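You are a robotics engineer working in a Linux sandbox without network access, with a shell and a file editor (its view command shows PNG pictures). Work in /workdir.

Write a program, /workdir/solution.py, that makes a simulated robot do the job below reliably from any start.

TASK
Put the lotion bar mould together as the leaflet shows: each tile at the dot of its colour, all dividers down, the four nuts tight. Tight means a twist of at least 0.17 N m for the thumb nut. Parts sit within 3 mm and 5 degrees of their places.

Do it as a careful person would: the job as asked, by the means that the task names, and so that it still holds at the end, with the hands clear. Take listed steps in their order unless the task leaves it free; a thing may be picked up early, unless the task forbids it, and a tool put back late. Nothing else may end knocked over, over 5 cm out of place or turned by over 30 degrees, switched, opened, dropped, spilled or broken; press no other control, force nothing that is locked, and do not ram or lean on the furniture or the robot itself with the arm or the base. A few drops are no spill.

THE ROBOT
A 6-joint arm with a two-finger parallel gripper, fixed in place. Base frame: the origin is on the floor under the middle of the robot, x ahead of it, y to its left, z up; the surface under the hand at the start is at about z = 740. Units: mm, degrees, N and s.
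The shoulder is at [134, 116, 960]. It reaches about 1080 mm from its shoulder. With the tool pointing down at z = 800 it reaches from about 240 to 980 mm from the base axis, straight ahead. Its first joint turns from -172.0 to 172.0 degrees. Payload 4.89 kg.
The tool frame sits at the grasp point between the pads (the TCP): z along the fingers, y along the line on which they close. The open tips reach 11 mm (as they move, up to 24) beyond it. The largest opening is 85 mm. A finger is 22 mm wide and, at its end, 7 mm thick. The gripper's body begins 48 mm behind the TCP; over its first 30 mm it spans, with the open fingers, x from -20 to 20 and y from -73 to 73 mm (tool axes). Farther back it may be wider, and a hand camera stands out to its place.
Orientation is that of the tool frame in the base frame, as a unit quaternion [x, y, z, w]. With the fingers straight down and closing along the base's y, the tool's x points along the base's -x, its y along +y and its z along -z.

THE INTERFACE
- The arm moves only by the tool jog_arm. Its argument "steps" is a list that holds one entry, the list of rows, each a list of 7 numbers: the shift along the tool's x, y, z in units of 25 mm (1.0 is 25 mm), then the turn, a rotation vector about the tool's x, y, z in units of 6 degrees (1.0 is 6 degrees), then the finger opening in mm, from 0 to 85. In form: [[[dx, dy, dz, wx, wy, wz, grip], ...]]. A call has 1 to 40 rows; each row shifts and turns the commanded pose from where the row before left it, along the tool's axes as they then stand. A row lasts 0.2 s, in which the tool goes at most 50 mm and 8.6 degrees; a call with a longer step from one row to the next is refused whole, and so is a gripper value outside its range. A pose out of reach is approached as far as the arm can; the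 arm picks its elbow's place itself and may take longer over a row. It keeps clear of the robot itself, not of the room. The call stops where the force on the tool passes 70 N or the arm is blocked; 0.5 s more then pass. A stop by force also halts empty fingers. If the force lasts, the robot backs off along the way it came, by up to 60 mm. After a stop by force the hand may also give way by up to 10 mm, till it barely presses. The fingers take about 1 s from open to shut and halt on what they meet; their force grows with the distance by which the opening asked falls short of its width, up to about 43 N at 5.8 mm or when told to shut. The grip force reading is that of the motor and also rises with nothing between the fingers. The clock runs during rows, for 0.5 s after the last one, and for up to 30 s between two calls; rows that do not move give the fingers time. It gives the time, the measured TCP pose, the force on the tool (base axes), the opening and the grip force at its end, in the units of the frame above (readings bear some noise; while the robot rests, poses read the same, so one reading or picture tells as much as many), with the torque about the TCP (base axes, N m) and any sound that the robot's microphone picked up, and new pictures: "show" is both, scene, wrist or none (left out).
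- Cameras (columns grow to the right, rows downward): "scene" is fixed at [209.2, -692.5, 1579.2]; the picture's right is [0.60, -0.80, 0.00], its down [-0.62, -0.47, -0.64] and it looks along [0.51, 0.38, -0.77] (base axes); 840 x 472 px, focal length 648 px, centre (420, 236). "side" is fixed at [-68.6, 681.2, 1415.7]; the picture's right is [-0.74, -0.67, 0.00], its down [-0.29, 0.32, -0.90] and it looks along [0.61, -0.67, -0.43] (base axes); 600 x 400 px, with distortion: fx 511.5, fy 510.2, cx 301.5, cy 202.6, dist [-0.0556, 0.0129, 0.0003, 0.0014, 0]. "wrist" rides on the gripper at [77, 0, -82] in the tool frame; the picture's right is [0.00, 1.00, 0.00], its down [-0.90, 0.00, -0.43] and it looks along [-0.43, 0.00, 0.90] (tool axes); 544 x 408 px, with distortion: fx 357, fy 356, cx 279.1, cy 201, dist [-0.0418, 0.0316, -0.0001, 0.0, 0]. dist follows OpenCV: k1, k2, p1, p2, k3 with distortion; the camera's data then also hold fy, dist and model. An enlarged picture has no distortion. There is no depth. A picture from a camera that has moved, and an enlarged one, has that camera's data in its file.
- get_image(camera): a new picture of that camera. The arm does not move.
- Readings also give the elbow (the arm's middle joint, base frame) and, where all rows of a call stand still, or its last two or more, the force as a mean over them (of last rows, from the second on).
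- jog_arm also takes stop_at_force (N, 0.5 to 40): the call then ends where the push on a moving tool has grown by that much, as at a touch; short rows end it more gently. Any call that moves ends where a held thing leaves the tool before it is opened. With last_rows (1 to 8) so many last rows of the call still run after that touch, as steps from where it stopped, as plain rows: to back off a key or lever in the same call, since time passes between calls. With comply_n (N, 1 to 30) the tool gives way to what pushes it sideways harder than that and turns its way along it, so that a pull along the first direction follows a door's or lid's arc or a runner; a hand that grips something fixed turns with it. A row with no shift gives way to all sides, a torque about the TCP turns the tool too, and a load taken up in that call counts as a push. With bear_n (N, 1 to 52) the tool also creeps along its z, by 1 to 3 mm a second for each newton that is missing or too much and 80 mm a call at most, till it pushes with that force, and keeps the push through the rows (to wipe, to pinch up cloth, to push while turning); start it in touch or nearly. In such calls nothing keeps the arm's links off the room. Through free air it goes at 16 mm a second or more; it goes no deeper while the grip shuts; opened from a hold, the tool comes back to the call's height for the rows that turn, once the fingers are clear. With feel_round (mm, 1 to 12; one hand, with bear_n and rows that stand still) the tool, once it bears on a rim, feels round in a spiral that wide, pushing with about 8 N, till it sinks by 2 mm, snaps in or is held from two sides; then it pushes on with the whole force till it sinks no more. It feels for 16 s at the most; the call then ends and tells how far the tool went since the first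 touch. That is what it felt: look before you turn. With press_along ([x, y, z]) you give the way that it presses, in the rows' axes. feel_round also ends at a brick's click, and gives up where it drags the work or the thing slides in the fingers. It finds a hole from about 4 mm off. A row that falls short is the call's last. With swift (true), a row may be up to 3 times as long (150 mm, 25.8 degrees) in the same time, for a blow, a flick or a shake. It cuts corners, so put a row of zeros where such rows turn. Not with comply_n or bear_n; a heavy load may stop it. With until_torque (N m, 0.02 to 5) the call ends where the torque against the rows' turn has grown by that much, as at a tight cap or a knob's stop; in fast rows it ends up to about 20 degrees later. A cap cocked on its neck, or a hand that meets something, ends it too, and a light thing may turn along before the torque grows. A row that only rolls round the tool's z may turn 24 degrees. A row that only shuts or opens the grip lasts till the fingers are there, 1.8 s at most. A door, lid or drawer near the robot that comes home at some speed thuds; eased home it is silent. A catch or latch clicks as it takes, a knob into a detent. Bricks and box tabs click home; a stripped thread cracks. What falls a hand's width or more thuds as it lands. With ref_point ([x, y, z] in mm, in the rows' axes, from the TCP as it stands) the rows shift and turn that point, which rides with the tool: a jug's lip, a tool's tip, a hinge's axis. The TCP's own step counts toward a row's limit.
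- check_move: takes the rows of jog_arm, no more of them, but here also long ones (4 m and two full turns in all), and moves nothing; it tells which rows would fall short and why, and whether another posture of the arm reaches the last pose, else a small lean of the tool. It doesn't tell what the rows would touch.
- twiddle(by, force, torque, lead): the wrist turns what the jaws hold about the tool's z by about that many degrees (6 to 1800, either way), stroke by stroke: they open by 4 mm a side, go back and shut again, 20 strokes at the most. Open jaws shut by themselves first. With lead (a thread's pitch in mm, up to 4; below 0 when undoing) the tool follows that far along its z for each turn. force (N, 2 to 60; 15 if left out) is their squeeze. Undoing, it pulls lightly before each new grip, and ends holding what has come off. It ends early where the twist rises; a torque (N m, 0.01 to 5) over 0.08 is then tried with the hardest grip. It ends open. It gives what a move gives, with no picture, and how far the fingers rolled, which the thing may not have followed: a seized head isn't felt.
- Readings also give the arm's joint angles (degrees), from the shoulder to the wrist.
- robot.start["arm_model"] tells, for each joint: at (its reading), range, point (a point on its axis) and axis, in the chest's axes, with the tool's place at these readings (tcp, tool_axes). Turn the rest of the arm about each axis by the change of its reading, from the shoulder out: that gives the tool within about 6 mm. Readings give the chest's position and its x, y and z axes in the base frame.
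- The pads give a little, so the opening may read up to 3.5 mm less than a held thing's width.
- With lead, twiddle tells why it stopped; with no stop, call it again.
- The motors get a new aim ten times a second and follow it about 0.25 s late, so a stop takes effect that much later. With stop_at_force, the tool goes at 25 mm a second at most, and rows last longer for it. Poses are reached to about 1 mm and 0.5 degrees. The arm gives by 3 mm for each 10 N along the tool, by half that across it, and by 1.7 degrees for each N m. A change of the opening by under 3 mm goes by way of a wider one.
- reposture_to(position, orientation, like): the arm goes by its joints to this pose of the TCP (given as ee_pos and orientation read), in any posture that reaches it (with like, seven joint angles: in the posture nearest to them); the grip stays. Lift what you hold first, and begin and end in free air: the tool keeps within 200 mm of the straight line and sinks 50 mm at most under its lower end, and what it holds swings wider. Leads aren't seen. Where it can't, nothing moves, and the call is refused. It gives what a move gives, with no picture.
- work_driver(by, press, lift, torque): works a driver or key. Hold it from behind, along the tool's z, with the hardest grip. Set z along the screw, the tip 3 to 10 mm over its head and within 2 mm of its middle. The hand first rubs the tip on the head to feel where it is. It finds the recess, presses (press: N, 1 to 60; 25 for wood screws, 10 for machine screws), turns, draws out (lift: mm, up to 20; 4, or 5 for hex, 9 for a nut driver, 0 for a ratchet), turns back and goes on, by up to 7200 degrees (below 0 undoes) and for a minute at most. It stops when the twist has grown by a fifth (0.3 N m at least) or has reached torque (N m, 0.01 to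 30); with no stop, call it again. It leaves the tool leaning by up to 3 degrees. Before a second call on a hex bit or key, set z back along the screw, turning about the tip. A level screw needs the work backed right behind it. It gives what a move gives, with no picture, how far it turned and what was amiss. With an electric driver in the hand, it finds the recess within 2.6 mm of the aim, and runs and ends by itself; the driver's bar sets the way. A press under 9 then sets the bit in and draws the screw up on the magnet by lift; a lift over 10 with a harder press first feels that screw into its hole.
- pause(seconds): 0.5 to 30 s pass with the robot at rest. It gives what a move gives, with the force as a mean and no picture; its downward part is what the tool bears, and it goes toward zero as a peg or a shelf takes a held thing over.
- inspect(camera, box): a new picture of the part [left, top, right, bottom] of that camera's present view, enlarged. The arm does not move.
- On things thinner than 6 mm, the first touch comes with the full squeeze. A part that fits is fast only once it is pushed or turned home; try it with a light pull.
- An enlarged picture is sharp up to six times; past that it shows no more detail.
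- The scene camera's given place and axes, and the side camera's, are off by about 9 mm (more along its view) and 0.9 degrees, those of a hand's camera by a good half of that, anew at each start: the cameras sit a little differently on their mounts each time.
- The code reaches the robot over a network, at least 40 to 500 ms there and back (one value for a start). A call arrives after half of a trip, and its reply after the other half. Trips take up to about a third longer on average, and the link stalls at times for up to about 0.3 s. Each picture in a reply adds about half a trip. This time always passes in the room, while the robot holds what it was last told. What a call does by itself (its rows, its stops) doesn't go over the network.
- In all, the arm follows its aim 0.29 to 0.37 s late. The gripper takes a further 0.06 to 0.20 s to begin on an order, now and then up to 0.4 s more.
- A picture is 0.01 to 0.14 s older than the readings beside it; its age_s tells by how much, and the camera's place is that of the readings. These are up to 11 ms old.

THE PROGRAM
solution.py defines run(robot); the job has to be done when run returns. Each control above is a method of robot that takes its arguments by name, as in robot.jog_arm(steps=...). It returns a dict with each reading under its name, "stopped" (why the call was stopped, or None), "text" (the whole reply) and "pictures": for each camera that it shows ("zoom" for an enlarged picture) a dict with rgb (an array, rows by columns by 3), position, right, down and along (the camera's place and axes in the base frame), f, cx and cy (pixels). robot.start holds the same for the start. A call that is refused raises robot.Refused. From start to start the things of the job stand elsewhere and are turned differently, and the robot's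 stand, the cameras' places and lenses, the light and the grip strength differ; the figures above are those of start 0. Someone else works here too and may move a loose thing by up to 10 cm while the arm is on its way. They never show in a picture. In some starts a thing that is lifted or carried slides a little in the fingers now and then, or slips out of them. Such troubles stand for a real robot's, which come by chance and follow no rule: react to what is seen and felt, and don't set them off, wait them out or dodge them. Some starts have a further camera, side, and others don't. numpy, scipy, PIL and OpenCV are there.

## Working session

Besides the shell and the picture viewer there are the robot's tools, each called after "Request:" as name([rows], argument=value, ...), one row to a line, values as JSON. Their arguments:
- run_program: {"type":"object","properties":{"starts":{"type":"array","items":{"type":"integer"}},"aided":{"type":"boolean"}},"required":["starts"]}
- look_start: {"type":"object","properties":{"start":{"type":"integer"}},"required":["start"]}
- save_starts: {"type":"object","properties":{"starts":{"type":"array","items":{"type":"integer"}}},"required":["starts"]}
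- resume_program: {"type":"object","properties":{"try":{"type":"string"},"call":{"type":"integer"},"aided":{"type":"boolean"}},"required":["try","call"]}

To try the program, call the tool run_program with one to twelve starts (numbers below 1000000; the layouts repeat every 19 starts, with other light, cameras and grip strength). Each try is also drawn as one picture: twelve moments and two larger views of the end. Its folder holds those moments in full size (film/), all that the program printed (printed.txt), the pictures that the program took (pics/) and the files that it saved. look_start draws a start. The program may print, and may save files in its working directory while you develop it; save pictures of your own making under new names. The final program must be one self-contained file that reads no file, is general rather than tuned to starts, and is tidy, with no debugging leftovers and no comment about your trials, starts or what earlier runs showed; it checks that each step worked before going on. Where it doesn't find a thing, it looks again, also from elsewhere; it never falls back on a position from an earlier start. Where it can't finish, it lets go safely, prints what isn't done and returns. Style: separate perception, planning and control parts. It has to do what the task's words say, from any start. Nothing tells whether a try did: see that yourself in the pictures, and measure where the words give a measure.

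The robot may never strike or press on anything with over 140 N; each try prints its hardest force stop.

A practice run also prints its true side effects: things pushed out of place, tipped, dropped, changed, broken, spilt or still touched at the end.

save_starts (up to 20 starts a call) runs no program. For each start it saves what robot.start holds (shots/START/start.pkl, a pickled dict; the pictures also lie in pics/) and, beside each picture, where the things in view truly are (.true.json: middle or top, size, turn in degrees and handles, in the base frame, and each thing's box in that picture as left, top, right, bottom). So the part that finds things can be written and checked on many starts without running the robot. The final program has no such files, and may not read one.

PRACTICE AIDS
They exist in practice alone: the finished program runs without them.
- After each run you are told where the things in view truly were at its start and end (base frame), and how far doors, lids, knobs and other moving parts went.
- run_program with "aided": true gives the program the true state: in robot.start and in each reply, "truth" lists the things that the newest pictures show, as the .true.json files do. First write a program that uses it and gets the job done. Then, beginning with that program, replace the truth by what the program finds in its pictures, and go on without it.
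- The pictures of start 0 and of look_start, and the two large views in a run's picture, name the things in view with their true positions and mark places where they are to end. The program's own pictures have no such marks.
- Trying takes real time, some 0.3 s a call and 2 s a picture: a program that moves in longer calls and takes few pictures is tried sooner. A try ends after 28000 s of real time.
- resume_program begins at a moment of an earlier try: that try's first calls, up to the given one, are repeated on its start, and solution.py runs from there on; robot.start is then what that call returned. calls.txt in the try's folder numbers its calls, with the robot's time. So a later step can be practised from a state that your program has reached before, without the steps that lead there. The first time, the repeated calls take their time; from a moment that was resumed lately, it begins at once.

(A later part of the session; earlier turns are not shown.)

View /tmp/m1.png

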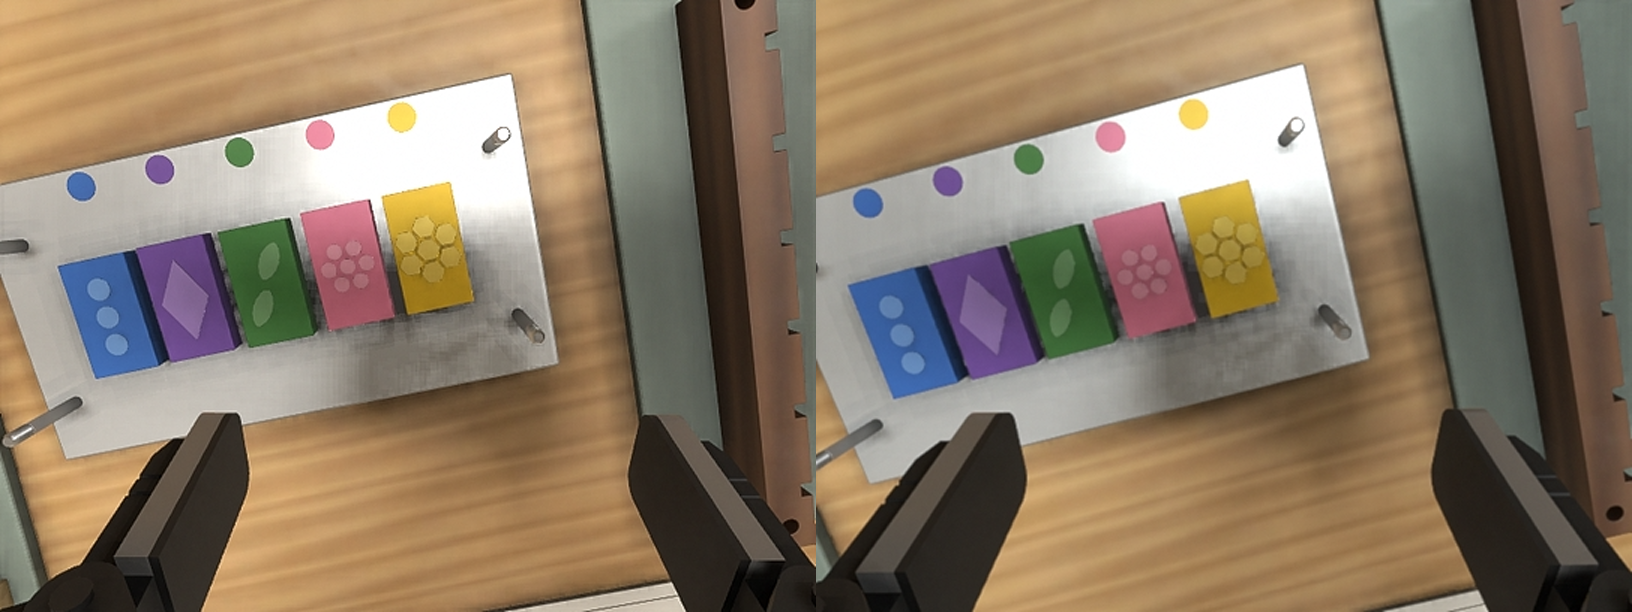

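```bash
cd /workdir/runs/002_start0; python3 - <<'E'
import cv2,numpy as np
ims=[cv2.imread(f'leaf_scene{i}.png') for i in range(4)]
print([i.shape for i in ims])
ims=[cv2.resize(i,(840,int(840*i.shape[0]/i.shape[1]))) for i in ims]
h=min(i.shape[0] for i in ims); ims=[i[:h] for i in ims]
cv2.imwrite('/tmp/m1.png',np.vstack([np.hstack(ims[:2]),np.hstack(ims[2:])]))
E
```

```text
[(472, 840, 3), (472, 840, 3), (472, 840, 3), (472, 840, 3)]
```

View /tmp/m1.png

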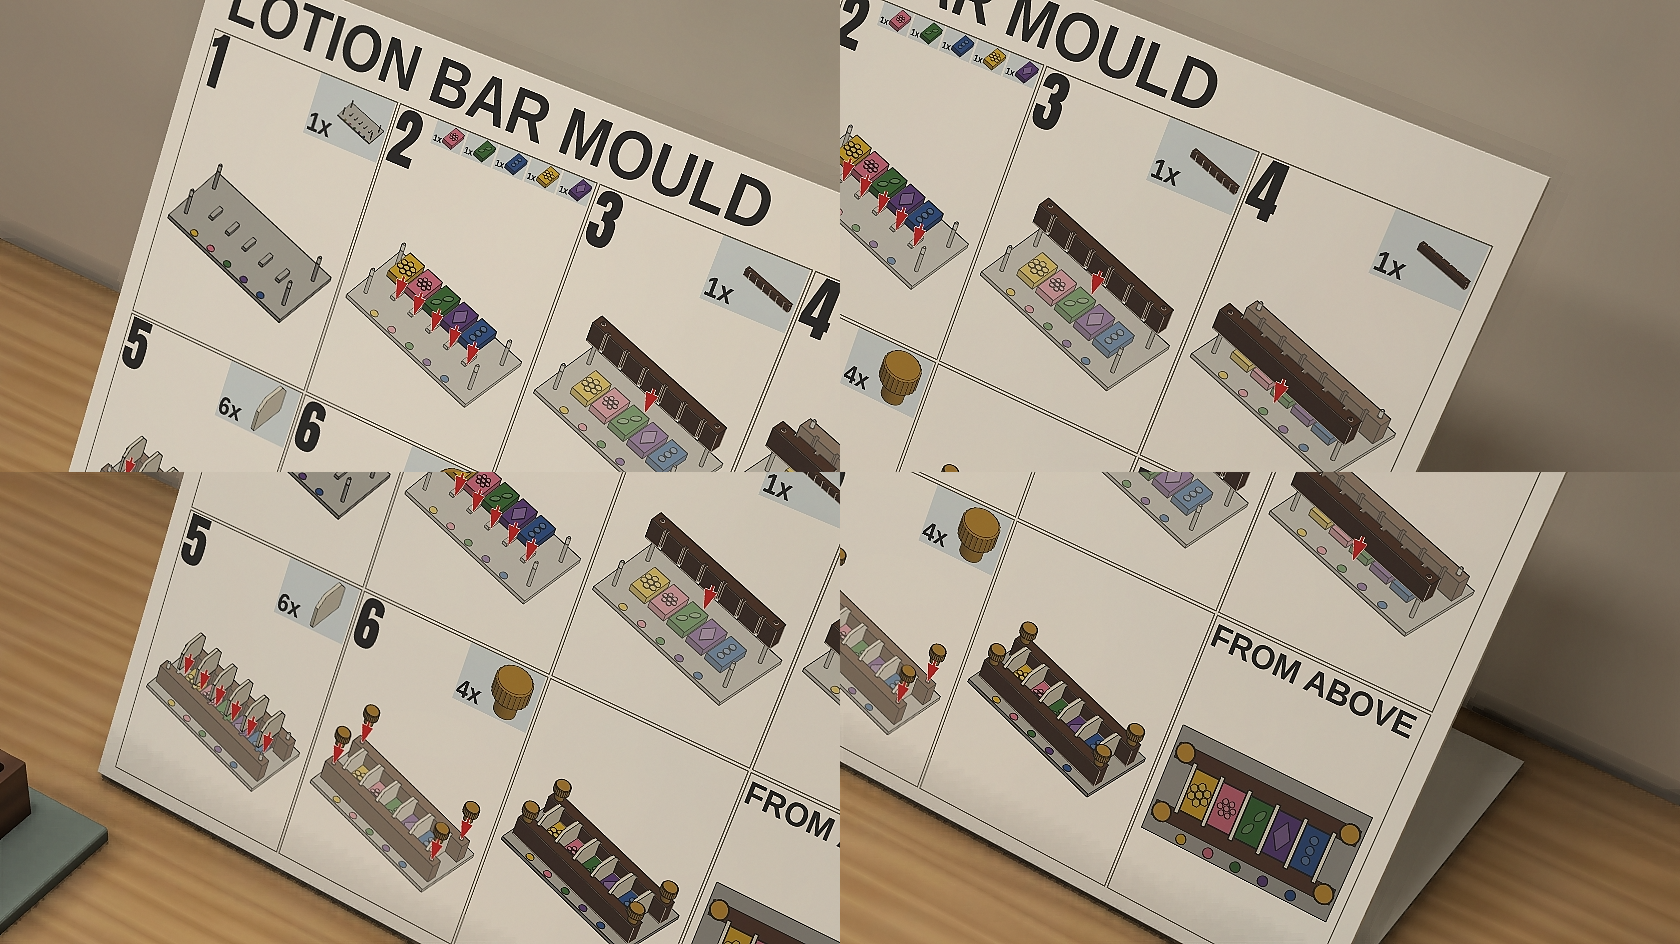

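```bash
cd /workdir/runs; for d in 017_*; do echo "== $d"; tail -n 14 $d/log.txt | grep "check yellow nut" | cut -c19-120 | tr '\n' '|'; echo; done; echo; grep -n -B14 -A22 "does not come free" 017_start67/log.txt | cut -c1-230; echo ....; grep -n -B14 -A16 "no longer where" 017_start64/log.txt | cut -c1-230
```

```text
== 017_start57
 [0.13 0.18 0.41] [ 0.06  0.52 -0.05] 0.71| [ 0.49 -0.11  0.13] [-0.22  0.04 -0.02] 0.7| [0.09 0.07 0.58] [ 0.09  0.18 -0.  ] 0.72| [ 0.13 -0.07  0.61] [ 0.09 -0.46  0.01] 0.75|
== 017_start58
 [-0.16  0.35  0.65] [-0.02  0.08  0.03] 0.68| [ 0.12 -0.06  0.44] [-0.55 -0.16 -0.02] 0.67| [ 0.07 -0.03  0.32] [ 0.19  0.06 -0.03] 0.7| [ 0.03 -0.09  0.55] [ 0.02 -0.51  0.04] 0.68|
== 017_start59
 [ 0.16 -0.19  0.28] [-0.1   0.1   0.02] 0.74| [ 0.44 -0.07  0.52] [-0.19 -0.16 -0.01] 0.75| [0.16 0.12 0.83] [ 0.46  0.01 -0.03] 0.75| [ 0.05 -0.04  0.51] [ 0.13 -0.27 -0.01] 0.74|
== 017_start60
 [-0.06  0.06  0.62] [-0.02  0.09  0.01] 0.71| [-0.1  -0.01  0.57] [ 0.03  0.06 -0.01] 0.73| [-0.54  0.07  0.87] [0.32 0.29 0.04] 0.71| [-0.33 -0.17  0.79] [ 0.08 -0.33  0.02] 0.72|
== 017_start61
 [-0.17  0.47  0.83] [0.03 0.21 0.03] 0.71| [0.07 0.26 0.84] [-0.16 -0.1   0.03] 0.73| [-0.    0.26  0.73] [ 0.33 -0.05 -0.02] 0.72| [-0.12  0.05  0.69] [ 0.08 -0.49  0.02] 0.7|
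== 017_start62
 [-0.02 -0.07  0.9 ] [-0.37 -0.3  -0.04] 0.68| [ 0.23 -0.09  0.24] [ 0.24  0.15 -0.05] 0.75| [0.07 0.04 0.44] [0.32 0.25 0.01] 0.74| [-0.01 -0.18  0.72] [ 0.18 -0.27 -0.04] 0.71|
== 017_start63
 [ 0.2  -0.02  0.68] [ 0.09  0.06 -0.  ] 0.64| [ 0.24 -0.02  0.33] [-0.35 -0.07 -0.  ] 0.67| [ 0.19 -0.    0.43] [ 0.37  0.6  -0.03] 0.68| [ 0.15 -0.18  0.5 ] [ 0.02 -0.27 -0.02] 0.69|
== 017_start64
 [-0.03 -0.1   0.92] [-0.03  0.11  0.02] 0.7| [0.06 0.02 0.86] [-0.14  0.15 -0.02] 0.73| [-0.08 -0.04  0.48] [0.15 0.28 0.05] 0.75| [-0.06  0.05  0.52] [ 0.13 -0.15 -0.03] 0.71|
== 017_start65
 [0.34 0.08 0.27] [ 0.22 -0.07  0.02] 0.75| [0.47 0.09 0.28] [-0.04 -0.05 -0.01] 0.75| [0.08 0.07 0.57] [ 0.36  0.1  -0.01] 0.76| [-0.03 -0.14  0.56] [ 0.1  -0.25  0.01] 0.76|
== 017_start66
 [-0.    0.25  0.87] [ 0.    0.   -0.01] 0.76| [-0.07  0.16  1.  ] [-0.3   0.09 -0.02] 0.75| [0.01 0.14 0.65] [ 0.2   0.31 -0.01] 0.76| [-0.13  0.15  1.03] [ 0.04 -0.14  0.01] 0.74|
== 017_start67
 [-0.15 -0.12  0.34] [0.11 0.06 0.01] 0.64| [ 0.09 -0.38  0.36] [ 0.17 -0.17  0.05] 0.66| [-0.02  0.04  0.53] [-0.1   0.31  0.03] 0.65| [-0.01 -0.45  0.51] [ 0.22 -0.29 -0.02] 0.61|
== 017_start68
 [-0.03  0.28  0.57] [ 0.24  0.2  -0.01] 0.75| [ 0.24 -0.03  0.37] [ 0.23 -0.13  0.01] 0.7| [0.17 0.14 0.58] [0.24 0.04 0.02] 0.74| [ 0.05 -0.15  0.61] [ 0.14 -0.32 -0.04] 0.74|

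565-    p100 bias [-0.25 -0.34 -0.16]
566-  tumbled 0.64 0.65
567-  review True yellow [380.6   4.9 752.7] ('nut', array([380. ,   4.9, 752.7]), array([0., 0.])) 0.64
568-  pick [380.    4.9 752.7] w 25.0 43.0 [-0.   0.  26.7] lean 0 to [ 544. -308.  800.]
569-    jog 12 [380.    4.9 829.4] err [ 0.6 -0.9  0.3] 0.2 F [0.2, 0.4, -0.2] w 43.3 t 881.7   
570-    p101 bias [-0.39 -0.69 -0.32]
571-  before [-0.09 -0.12  0.01] [-0.   -0.    0.06] 0.66
572-    jog 4 [380.    4.8 814.4] err [-0.1 -0.4 -0.1] 0.2 F [-0.1, -0.1, -0.4] w 43.3 t 883.5 {'stop_at_force': 8}  
573-    jog 9 [380.    4.8 779.4] err [-0.9  0.5 -0.7] 0.2 F [0.7, -0.1, -1.2] w 43.3 t 886.1 {'stop_at_force': 8}  
574-    jog 2 [379.8   4.9 779.2] err [-0.8  0.4 -0.5] 0.1 F [-0.2, -0.4, -0.9] w 24.2 t 887.9   
575-    jog 5 [379.6   5.  795.1] err [ -0.7   0.4 -16.2] 0.1 F [-0.3, 0.7, -0.1] w 24.2 t 888.8 {'stop_at_force': 6} stopped in row 2: the force on the tool changed by as much as was asked; the commanded pose now lies on the ro 
576-    jog 1 [379.6   5.  779.1] err [-0.7  0.4 -0.3] 0.1 F [-0.2, 0.7, -0.8] w 24.2 t 889.8 {'stop_at_force': 4}  
577-    jog 2 [379.5   5.1 779. ] err [-0.7  1.4 -0.2] 0.1 F [0.6, 0.4, -0.2] w 30.8 t 891.2   
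578-    jog 11 [379.4   5.3 829. ] err [ 0.8  0.5 -0.7] 0.1 F [-0.9, -0.3, -0.3] w 30.8 t 894.2 {'stop_at_force': 20}  
579:!! it does not come free
580-    jog 11 [379.6   5.3 878.9] err [-0.6  0.8 -1.4] 0.1 F [-0.7, -0.4, -0.6] w 30.8 t 897.2 {'stop_at_force': 20}  
581-== fitting the nut 1 1
582-    jog 13 [ 424.6 -161.3  896.8] err [ 1.7 -2.5  0.9] 0.2 F [0.0, 1.4, 0.1] w 85.2 t 900.8   
583-    p102 bias [ 0.07 -0.55  0.03]
584-    jog 16 [ 551.7 -209.6  928.2] err [ 0.9  0.7 -0.5] 0.1 F [0.2, 0.1, 0.4] w 85.2 t 905.2   
585-    p103 bias [-0.33 -0.22 -0.42]
586-  track 10 0 [0.19 0.25] 0.02 [0.66 0.27]
587-    jog 15 [529.  135.2 876.1] err [-1.8  1.7  0.4] 0.2 F [-0.4, -0.1, 0.1] w 85.2 t 910.1   
588-    p104 bias [-0.18 -0.41 -0.27]
589-    jog 16 [626. 160. 889.] err [ 1.6  0.3 -0.1] 0.2 F [-0.4, 0.2, -0.1] w 85.2 t 914.5   
590-    p105 bias [-0.61 -0.43 -0.26]
591-  review False yellow [652.8 151.7 761.7] ('nut', array([652.5, 151.3, 761.7]), array([0., 0.])) 0.64
592-  tumbled 0.69 0.7
593-  review True yellow [592.6 151.4 761.7] ('nut', array([592.5, 151.3, 761.7]), array([0., 0.])) 0.69
594-  pick [592.5 151.3 761.7] w 25.0 43.0 [-0.   0.  26.7] lean 0 to [ 544. -308.  800.]
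595-    jog 10 [592.5 151.3 838.4] err [-0.7 -0.7 -0.1] 0.4 F [0.0, -0.1, 0.0] w 43.7 t 924.9   
596-    p106 bias [-0.16 -0.45 -0.37]
597-  before [ 0.24 -0.17  0.01] [ 0. -0. -0.] 0.67
598-    jog 3 [592.8 151.1 823.4] err [ 1.   0.1 -0.5] 0.3 F [0.4, -0.1, -0.3] w 43.7 t 926.6 {'stop_at_force': 8}  
599-    jog 9 [592.8 151.1 788.4] err [ 0.7  0.1 -0.2] 0.2 F [0.4, 0.0, 0.2] w 43.7 t 929.2 {'stop_at_force': 8}  
600-    jog 2 [592.9 151.1 788.3] err [ 0.6  0.2 -0.1] 0.4 F [0.4, 0.5, 1.4] w 24.2 t 930.9   
601-    jog 4 [593.  151.1 804.3] err [ 0.3 -0.5 -0.3] 0.3 F [0.2, 0.0, -0.8] w 24.2 t 932.5 {'stop_at_force': 6}  
....
55-    jog 15 [ 474.4 -518.   877.8] err [-2.1  3.   2.3] 0.3 F [0.1, 0.0, 0.0] w 85.2 t 94.1   
56-    p015 bias [ 1.88 -1.08 -1.01]
57-    jog 15 [ 548.6 -599.   895.7] err [ 0.5 -0.5  0.1] 0.1 F [1.0, -0.3, -0.9] w 85.2 t 98.4   
58-    p016 bias [ 1.22 -0.35 -1.3 ]
59-  stamp -0.16 0.0
60-  review False yellow [ 527.3 -499.1  754.2] ('tile', array([ 525.2, -499.2,  754.2]), array([0., 0.])) 0.86
61-  stamp -0.12 0.0
62-  review False pink [ 604.3 -607.3  754.2] ('tile', array([ 605.1, -607.9,  754.2]), array([0., 0.])) 0.89
63-  stamp 0.0 -0.24
64-  review True blue [ 526.1 -574.4  754.2] ('tile', array([ 526.4, -574. ,  754.2]), array([0., 0.])) 0.9
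65-  pick [ 526.4 -574.   754.2] w 54.0 72.0 [ 0.   0.  18.1] lean 0 to [ 585. -272.  753.]
66-    jog 12 [ 526.4 -574.   822.3] err [ 0.6 -0.7  0.2] 0.2 F [-0.2, 0.5, 0.0] w 72.4 t 109.3   
67-    p017 bias [ 1.21 -0.98 -1.62]
68-  before [-0.13  0.04 -0.  ] [-0.   -0.   -0.03] 0.11
69:!! it is no longer where it was seen
70-    jog 11 [ 526.5 -574.8  872. ] err [ 0.4 -0.4 -0.1] 0.1 F [0.5, -0.6, 0.5] w 72.4 t 112.7 {'stop_at_force': 20}  
71-== fitting the blue tile 1
72-    jog 18 [ 455.7 -544.8  877.8] err [ 0.1 -0.4 -0.2] 0.2 F [0.3, 0.7, 0.1] w 85.1 t 117.3   
73-    p018 bias [ 2.06 -0.66 -0.47]
74-    jog 15 [ 557.2 -586.8  895.7] err [-0.4 -0.9 -0.7] 0.3 F [0.3, -0.1, -0.8] w 85.1 t 121.7   
75-    p019 bias [ 1.51 -0.35 -1.61]
76-  stamp 0.0 -0.14
77-  review False yellow [ 525.2 -499.2  754.2] ('tile', array([ 525.3, -499.3,  754.2]), array([0., 0.])) 0.86
78-  stamp 0.0 -0.11
79-  review False pink [ 605.1 -607.9  754.2] ('tile', array([ 605. , -607.8,  754.2]), array([0., 0.])) 0.81
80-  stamp -0.0 -0.01
81-  stamp -0.08 0.0
82-  tumbled 0.11 0.25
83-  review True blue [ 526.4 -574.   754.2] ('tile', array([ 560.9, -546.9,  761. ]), array([37.5,  0. ])) 0.25
84-  stamp 0.0 -0.21
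85-found blue [ 576. -548.  765.] ('tile', array([ 579., -548.,  754.]), 0.94)
```

```bash
cd /workdir/runs; grep -c probe 017_*/log.txt | tr '\n' ' '; echo; grep -h -E "feel_round|comply_n" 017_*/log.txt | wc -l;  grep -E "feel_round|comply_n" 017_*/log.txt | cut -c1-220; grep probe 017_*/log.txt; echo; for s in 57 59 63; do grep -n -B3 -A26 "held thing left the tool; the commanded" 017_start$s/log.txt | grep -v -E "bias|jog" | cut -c1-200; echo; done
```

```text
017_start57/log.txt:0 017_start58/log.txt:1 017_start59/log.txt:1 017_start60/log.txt:0 017_start61/log.txt:2 017_start62/log.txt:0 017_start63/log.txt:0 017_start64/log.txt:0 017_start65/log.txt:0 017_start66/log.txt:0 017_start67/log.txt:3 017_start68/log.txt:0 
21
017_start57/log.txt:    jog 10 [ 645.2 -247.2  820.3] err [  0.2  -1.  -32.9] 0.9 F [-0.2, 0.2, 0.5] w 20.1 t 523.1 {'bear_n': 8, 'press_along': [0.0028288429952125736, -4.00119235532178e-06, 0.9999959988076448], 'feel_r
017_start57/log.txt:    jog 10 [ 723.5 -358.   831.6] err [ 0.6  0.4 -5.2] 0.4 F [-0.5, -0.2, 0.6] w 24.3 t 1373.4 {'bear_n': 8, 'press_along': [-0.001997994006017982, 0.002001993994018018, 0.9999960000120002], 'feel_rou
017_start59/log.txt:    jog 10 [ 621.9 -197.2  819.2] err [  0.5   1.  -31.5] 1.6 F [0.3, 0.8, 1.2] w 19.9 t 563.7 {'bear_n': 8, 'press_along': [0.0014204019737585735, 0.0014083985767972336, 0.9999979994338396], 'feel_ro
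017_start59/log.txt:    jog 10 [ 546.2 -198.3  821. ] err [ -0.8  -0.5 -33.2] 0.9 F [-0.5, 0.6, -1.5] w 19.9 t 647.4 {'bear_n': 8, 'press_along': [-0.0, -0.0, 1.0000000000000002], 'feel_round': 3} stopped in row 10: it s
017_start59/log.txt:    jog 10 [624.  -89.7 831.7] err [-1.8  0.4 -5. ] 0.3 F [0.2, -0.6, 0.5] w 24.5 t 1641.4 {'bear_n': 8, 'press_along': [7.999864002311962e-06, 0.0019999660005779905, 0.9999980000339996], 'feel_round'
017_start60/log.txt:    jog 10 [ 720.  -198.1  800.1] err [ -0.7  -0.6 -11. ] 0.2 F [1.1, -0.4, 0.7] w 20.0 t 477.6 {'bear_n': 8, 'press_along': [0.004241251169094883, 0.0014204190236119655, 0.9999899970491294], 'feel_ro
017_start61/log.txt:    jog 10 [ 622.8 -298.   816.2] err [ -1.    1.5 -27.7] 3.0 F [0.4, 1.0, -0.7] w 20.1 t 445.5 {'bear_n': 8, 'press_along': [-4.00119235532178e-06, -0.0028288429952125736, 0.9999959988076448], 'feel_
017_start61/log.txt:    jog 10 [ 546.6 -298.5  821.1] err [ -0.2  -0.1 -33.1] 0.3 F [-0.2, 0.5, -0.1] w 20.2 t 505.3 {'bear_n': 8, 'press_along': [-0.00283283852020198, -0.0028248361515008447, 0.9999919976312989], 'feel_
017_start62/log.txt:    jog 10 [ 544.2 -174.6  817.3] err [ -1.9  -4.2 -33.5] 2.6 F [-0.8, 1.3, 8.1] w 20.3 t 592.2 {'bear_n': 8, 'press_along': [0.7058417628793294, 0.005142231400413033, 0.7083508757894103], 'feel_round
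017_start63/log.txt:    jog 10 [ 720.6 -198.7  818.4] err [ -2.    0.2 -31.5] 0.4 F [1.0, 1.7, 1.2] w 19.6 t 509.8 {'bear_n': 8, 'press_along': [-0.002828842995212574, 0.002828842995212574, 0.9999919976152896], 'feel_rou
017_start64/log.txt:    jog 10 [ 622.4 -199.3  823.9] err [ -0.8   0.6 -33.1] 1.1 F [-0.2, -0.6, 1.6] w 19.8 t 487.9 {'bear_n': 8, 'press_along': [-0.004243260248293743, 0.001414420082764581, 0.9999899970291175], 'feel_r
017_start64/log.txt:    jog 10 [ 545.4 -198.5  822. ] err [  0.9   0.3 -32.6] 0.4 F [-0.2, -0.1, -0.9] w 19.8 t 553.5 {'bear_n': 8, 'press_along': [4.00119235532178e-06, -0.0028288429952125736, 0.9999959988076448], 'feel
017_start64/log.txt:    jog 10 [622.  -89.8 831.5] err [ 0.5  0.5 -5. ] 0.4 F [0.7, -1.3, 1.0] w 23.3 t 1451.7 {'bear_n': 8, 'press_along': [0.001991982072161351, 0.004003963964324322, 0.9999900000899993], 'feel_round': 
017_start65/log.txt:    jog 10 [619.5 -99.  822.7] err [  0.9   0.9 -33.1] 1.0 F [-0.4, -0.4, 1.0] w 19.9 t 500.9 {'bear_n': 8, 'press_along': [-0.001404403063679276, 0.007074030246680798, 0.9999739925358578], 'feel_roun
017_start66/log.txt:    jog 10 [ 622.6 -198.1  822.2] err [ -0.2   0.7 -33. ] 0.6 F [0.1, -0.1, 1.3] w 19.9 t 415.1 {'bear_n': 8, 'press_along': [0.002826848064408186, 1.9977724836806477e-06, 0.999996004455033], 'feel_ro
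017_start66/log.txt:    jog 10 [ 545.9 -197.8  815.1] err [  0.9   0.5 -28. ] 1.2 F [-0.8, 7.8, 6.7] w 20.4 t 495.0 {'bear_n': 8, 'press_along': [-0.004231205893679698, -0.004255212735629655, 0.9999819948685374], 'feel_r
017_start66/log.txt:    jog 10 [622.6 -87.  830.9] err [ 0.5 -0.  -4.7] 0.4 F [0.8, 0.0, 1.4] w 24.2 t 1415.4 {'bear_n': 8, 'press_along': [-0.0020059779342427243, -0.005997934022725752, 0.999980000219998], 'feel_round':
017_start67/log.txt:    jog 10 [ 543.6 -308.7  831.4] err [-0.7  0.6 -4.9] 0.4 F [1.1, -0.7, 0.4] w 24.2 t 959.9 {'bear_n': 8, 'press_along': [-0.0, 0.0028288486545963794, 0.9999959987996401], 'feel_round': 3} stopped in
017_start67/log.txt:    jog 10 [621.1 -89.3 830.4] err [ 0.2 -0.1 -3.8] 0.3 F [-0.1, -0.4, 0.2] w 24.2 t 1401.0 {'bear_n': 8, 'press_along': [0.0059998920019439655, 1.7999676005831897e-05, 0.9999820003239942], 'feel_roun
017_start68/log.txt:    jog 10 [ 619.  -198.8  821.6] err [  0.7   0.2 -32.9] 0.5 F [0.4, -0.3, -0.9] w 20.2 t 423.0 {'bear_n': 8, 'press_along': [0.001418402878358968, 0.0014084141256944685, 0.9999980022494672], 'feel_r
017_start68/log.txt:    jog 10 [ 544.3 -198.2  815.6] err [ -0.1   0.6 -26.3] 3.7 F [-0.6, -0.7, 1.9] w 20.1 t 484.9 {'bear_n': 8, 'press_along': [-0.008486342230455607, 2.4006625828729145e-05, 0.9999639900612567], 'feel
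017_start58/log.txt:  probe 0 0 0 [-0.58 -0.48 -8.56]
017_start59/log.txt:  probe 0 0 0 [ 0.06  0.45 -4.13]
017_start61/log.txt:  probe 0 0 0 [-0.36 -0.37 -4.46]
017_start61/log.txt:  probe 0 0 0 [ 0.34 -0.07 -5.26]
017_start67/log.txt:  probe 0 0 0 [ 0.29 -0.25 -8.41]
017_start67/log.txt:  probe 0 0 0 [ 1.49  0.05 -3.61]
017_start67/log.txt:  probe 1 0 0 [ 1.49  0.25 -2.91]

459:!! a move ended early: stopped in row 13: the held thing left the tool; the commanded pose is now the measured one
465-  tumbled 0.63 0.64
466-found white [ 792. -498.  765.] ('divider', array([ 791., -496.,  766.]), 0.63)
467-  tumbled 0.28 0.35
468-found white [ 635. -309.  765.] ('divider', array([ 658., -346.,  765.]), 0.35)
469-== fitting the divider 4 1
474-  review False white [ 798.4 -584.8  772.2] ('divider', array([ 798.3, -584.7,  772.2]), array([0., 0.])) 0.75
475-  tumbled 0.68 0.68
476-  review True white [ 790.9 -496.5  765.8] ('divider', array([ 791.1, -496.5,  766.3]), array([0.6, 1. ])) 0.68
477-  pick [ 791.1 -496.5  766.3] w 64.7 82.7 [ 0.  18.7 10.2] lean 44 to [ 484. -168.  763.]
480-  before [ 0.73  1.   -0.03] [-0.01  0.    0.04] 0.73
--
623:!! a move ended early: stopped in row 8: the held thing left the tool; the commanded pose is now the measured one
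629-found yellow [636. 105. 765.] ('nut', array([634., 102., 762.]), 0.71)
630-== fitting the nut 1 1
635-  review False yellow [693.9 101.7 761.7] ('nut', array([694.1, 101.7, 761.7]), array([0., 0.])) 0.69
636-  review False white [648.8  30.1 772.2] None None
637-  tumbled 0.69 0.69
638-  review True yellow [634.  102.3 761.7] ('nut', array([635.5, 102.9, 761.7]), array([0., 0.])) 0.69
639-  pick [635.5 102.9 761.7] w 25.0 43.0 [-0.   0.  26.7] lean 0 to [ 644. -357.  800.]
642-  before [-1.03 -0.1   0.  ] [ 0.   -0.   -0.01] 0.79
649-  in hand firm [-0.21  0.39  0.04] [ 0.04 -0.08 -0.  ] 0.78

220:!! a move ended early: stopped in row 29: the held thing left the tool; the commanded pose is now the measured one
226-  stamp 0.0 -0.2
227-found yellow [ 459. -204.  765.] ('tile', array([ 457., -207.,  745.]), 0.81)
228-== fitting the yellow tile 1
233-  stamp 0.0 -0.13
234-  review True yellow [ 457.2 -206.6  745.2] ('tile', array([ 456.9, -206.9,  745.2]), array([0., 0.])) 0.86
235-  pick [ 456.9 -206.9  745.2] w 54.0 72.0 [ 0.   0.  18.1] lean 0 to [ 584. -124.  754.]
238-  before [-0.33 -0.67  0.02] [-0.  -0.  -0.4] 0.95
245-  in hand firm [-0.13 -0.17 -0.11] [-0.01 -0.46  0.01] 0.86
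246-  in hand slid [-0.09 -0.17 -0.18] [-0.02 -1.26  0.02] 0.91

223:!! a move ended early: stopped in row 14: the held thing left the tool; the commanded pose is now the measured one
229-  stamp -0.17 0.0
230-found yellow [ 602. -405.  765.] ('tile', array([ 603., -408.,  754.]), 0.82)
231-found white [ 678. -181.  765.] ('divider', array([ 679., -223.,  751.]), 0.51)
232-found white [ 678. -181.  765.] ('divider', array([ 656., -183.,  825.]), 0.14)
233-== fitting the yellow tile 1
238-  stamp 0.0 -0.16
239-  review True yellow [ 602.7 -408.   754.2] ('tile', array([ 602.7, -408.7,  754.2]), array([0., 0.])) 0.95
240-  pick [ 602.7 -408.7  754.2] w 54.0 72.0 [ 0.   0.  18.1] lean 0 to [ 682. -124.  753.]
243-  before [-0.35 -0.11  0.02] [-0.   -0.   -0.12] 0.92
```

```bash
cd /workdir/dev; cat src/c3_table.py; for f in src/*.py; do grep -v '#dbg$' $f | awk -v f=$f 'length>120 {print f": "length": "$0}'; done
```

```text
class Table:
    """What a survey shows of the table: its outline, the mats on it and the leaflet that stands on it."""
    CELL = 4.0

    def __init__(self, views, mould):
        xs, ys = (np.arange(-reach, reach, self.CELL) for reach in (560, 760))
        self.cells = np.stack(np.broadcast_arrays(xs[:, None], ys, 0.0), -1) + [*mould[:2, 3], TABLE_HEIGHT]
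        wood, white = (self.share(views, colour, 0) for colour in ('wood', 'white'))
        plate = PLATE.distance(apply(inverse(mould), self.cells + 4 * Z)) < 12
        mats = self.regions(ndimage.binary_closing(self.solid((self.share(views, 'mat', MAT_THICKNESS) > 0.5) & ~plate),
                                                   iterations=6), 15000)
        top = max(self.regions(self.solid(wood > 0.55), 0), key=len)
        self.outline = self.column(top, -1e4, 1e4)
        self.fences = self.fence(cv2.boxPoints(cv2.minAreaRect(np.float32(top))))
        inside = self.outline.distance(self.cells) < 0
        self.mats = [self.column(cv2.boxPoints(cv2.minAreaRect(np.float32(mat))), 0, MAT_THICKNESS)
                     for mat in mats if self.outline.distance(np.append(mat.mean(0), 0)) < -50]
        for mat in self.mats:
            inside &= mat.distance(self.cells + 4 * Z) > 4
        sheets = self.regions(self.solid(inside & ~plate & (white > 0.3) & (wood < 0.2)), 10000)
        self.leaflets = [self.leaflet(sheet, mould[:2, 3]) for sheet in sheets]

    def share(self, views, colour, height):
        """For each cell, the share of the views of it that show a colour."""
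        cells = self.cells + height * Z
        seen = np.array([view.sees(cells) for view in views])
        shown = np.array([view.sample(view.likeness(colour), view.project(cells)) for view in views])
        return (seen * shown).sum(0) / np.maximum(seen.sum(0), 1)

    @staticmethod
    def solid(mask):
        return ndimage.binary_opening(mask, np.ones((3, 3)))

    def regions(self, mask, area):
        return [self.cells[cells[:, 1], cells[:, 0], :2] for cells in blobs(mask, area / self.CELL ** 2)]

    @staticmethod
    def column(outline, low, high):
        outline = outline[ConvexHull(outline).vertices]
        return Solid([(x, y, TABLE_HEIGHT + z) for x, y in outline for z in (low, high)])

    def fence(self, corners):
        """Blocks for whatever stands beyond the table's edges, but for the edge that the robot is at."""
        edges = sorted(zip(corners, np.roll(corners, 1, 0)), key=lambda edge: np.mean(edge, 0) @ corners.mean(0))
        blocks = []
        for first, second in edges[1:]:
            outward = 400 * unit((first + second) / 2 - corners.mean(0))
            blocks.append(self.column(np.array([first, second, first + outward, second + outward]), 0, 700))
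        return blocks

    @staticmethod
    def leaflet(sheet, viewer):
        """An A3 sheet that leans back from the edge of its patch that is nearest to the viewer."""
        hull = ConvexHull(sheet)
        lengths = np.linalg.norm(np.diff(sheet[hull.simplices], axis=1)[:, 0], axis=1)
        facing = lengths * (hull.equations[:, :2] @ viewer + hull.equations[:, 2]).clip(0)
        frame = turn(Z, heading(-hull.equations[facing.argmax(), :2]))
        depth, side = (sheet @ frame[:2, :2]).T
        front = depth.min() - 2
        sides = np.percentile(side[depth < front + 25], (0, 100)) + (-5, 5)
        profile = ((front, 0), (front + 90, 285), (front + 115, 285), (front + 210, 0))
        return Solid(apply(frame, [(x, y, TABLE_HEIGHT + z) for x, z in profile for y in sides]))

    def level(self, points):
        """The height of the table or mat under each point."""
        flat = np.asarray(points, float) * [1, 1, 0] + [0, 0, TABLE_HEIGHT + 1]
        on_mat = np.any([np.zeros(flat.shape[:-1], bool)] + [mat.distance(flat) < 0 for mat in self.mats], 0)
        return TABLE_HEIGHT + MAT_THICKNESS * on_mat

    def barred(self, view):
        """The pixels of a view that show the leaflet or look past the table's edge."""
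        if self not in view.maps:
            grid = np.stack(np.meshgrid(*(np.arange(2, size, 4) for size in view.size)), -1)
            beyond = np.uint8(self.outline.distance(view.on_level(grid, TABLE_HEIGHT)) > 0)
            view.maps[self] = (cv2.resize(beyond, view.size, interpolation=cv2.INTER_NEAREST) > 0
                               ) | view.cover(self.leaflets, pose(), view.pixels_for(10))
        return view.maps[self]

    def open_at(self, points):
        """Whether a part could lie at each point."""
        return np.all([self.outline.distance(points) < 5] + [sheet.distance(points) > 0 for sheet in self.leaflets], 0)
src/b_models.py: 128: HOLLOWS = {TILE: (-Z, turn(Y, 180), *([[(x, y, -5.2) for x in xs] for y in range(-12, 13, 2)] for xs in ((-3, 0, 3), (-7, 7)))),
src/b_models.py: 121:            WALL: (Y, turn(Z, 180), *([[(groove + x, 10, z) for x in xs for z in range(-10, 11, 4)] for groove in GROOVES]
src/c2_fit.py: 122:             pixels, normals, scales, offsets, strength = edge_offsets(view, shape, frame, indices, outline, colour, reach)
src/c2_fit.py: 121:     """The pose of a held part in the tool's frame, and how sure that is. It can only slide and turn between the pads."""
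src/c4_scene.py: 122:             return Part(kind, colour, frame, sureness=sureness * 0.9 ** bool(kind.rest_of(frame)[1] and kind is not TILE))
src/c4_scene.py: 124:             fit = fitted(kind, frame, [8, 8, 4, tilt, tilt, 8], (max(2.5, kind.shape.radius / 20), 2.5, 1.5, 1.0, 0.6, 0.4))
src/c4_scene.py: 127:         return [part for part in self.parts if not part.seated and kind in (None, part.kind) and colour in (None, part.colour)]
src/c4_scene.py: 121:             mask = cv2.morphologyEx(np.uint8(self.evidence(view, colour) > 0.3), cv2.MORPH_OPEN, np.ones((width, width)))
src/d_planning.py: 125:     tiles = [Seat(f'{colour} tile', TILE, colour, shift(0, dot[1], 5.2) @ turn(Z, 90)) for colour, dot in zip(colours, DOTS)]
src/d_planning.py: 122:         tcp, across, along = np.add(model['tcp'], start['chest position']), unit(model['axis'][1]), unit(model['axis'][6])
src/d_planning.py: 123:                         found.append((middle @ rotation @ shift(offset, 0, tip - tip_reach(each.width)), each.width, cost))
src/d_planning.py: 127:             return self.kinematics.strain(tool, slice(5)) <= 1.1 and room.admits(self.body(tool, opening, sweep, spare) + load)
src/d_planning.py: 124:             if not passable(stops[0]) or not passable(stops[-1]) or not passable(goal, stops[-1][:3, 3] - goal[:3, 3], 0.0):
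src/d_planning.py: 121:         room = np.min([solid.distance(links).min(0) for solid in self.scene.table.leaflets + self.scene.table.fences], 0)
src/d_planning.py: 126:         strain = np.maximum(self.kinematics.strain(tools[fair]), self.kinematics.strain(shift(0, 0, self.LIFT) @ tools[fair]))
src/d_planning.py: 121:         picks = costs + [self.handy(part.frame @ twin @ frames, widths, kind.shape.bottom(part.frame)) for twin in twins]
src/d_planning.py: 122:                 openings[twin, index] = hold.fits() and self.opening_for(room, hold, hold.tool_for(part.frame), self.GAPS)
src/d_planning.py: 129:         gaps = {other: piece.gap(Piece(other.kind.shape.hull, other.frame)) for other in self.scene.loose() if other is not part}
src/d_planning.py: 127:         steps = [apply(turn(Z, square + yaw), length * X) for yaw in range(0, 360, 30) for length in (3, 6, 9, 12, 16, 25, 40)]
src/e_control.py: 124:         return [[*map(float, step[:3, 3] / 25), *map(float, rotation_vector(step) / 6), float(self.grip)] for step in steps]
src/f_task.py: 129:     SURVEY = [(210, -370, -20, -15), (-90, -370, 0, 15), (-90, 0, 0, 15), (210, 0, 0, -5), (-90, 380, 0, 15), (280, 380, 10, -5)]
src/f_task.py: 123:             tools = [looking_at(mould[:3, 3] + (x, y, 0), 480, yaw + aside, pitch - less, 0.0) for less in range(0, 30, 3)]
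src/f_task.py: 121:         puzzles = sorted((puzzle for puzzle in scene.puzzles if puzzle[1] == seat.colour), key=lambda puzzle: -puzzle[0])
src/f_task.py: 129:             far, near = (min(apply(wall, [(x, 5, 0) for x in GROOVES]), key=lambda groove: np.linalg.norm(groove - frame[:3, 3]))
src/f_task.py: 123:         """Get a wall onto both studs. A push on only one would tilt and jam it, so it is tried here and there, lightly."""
```

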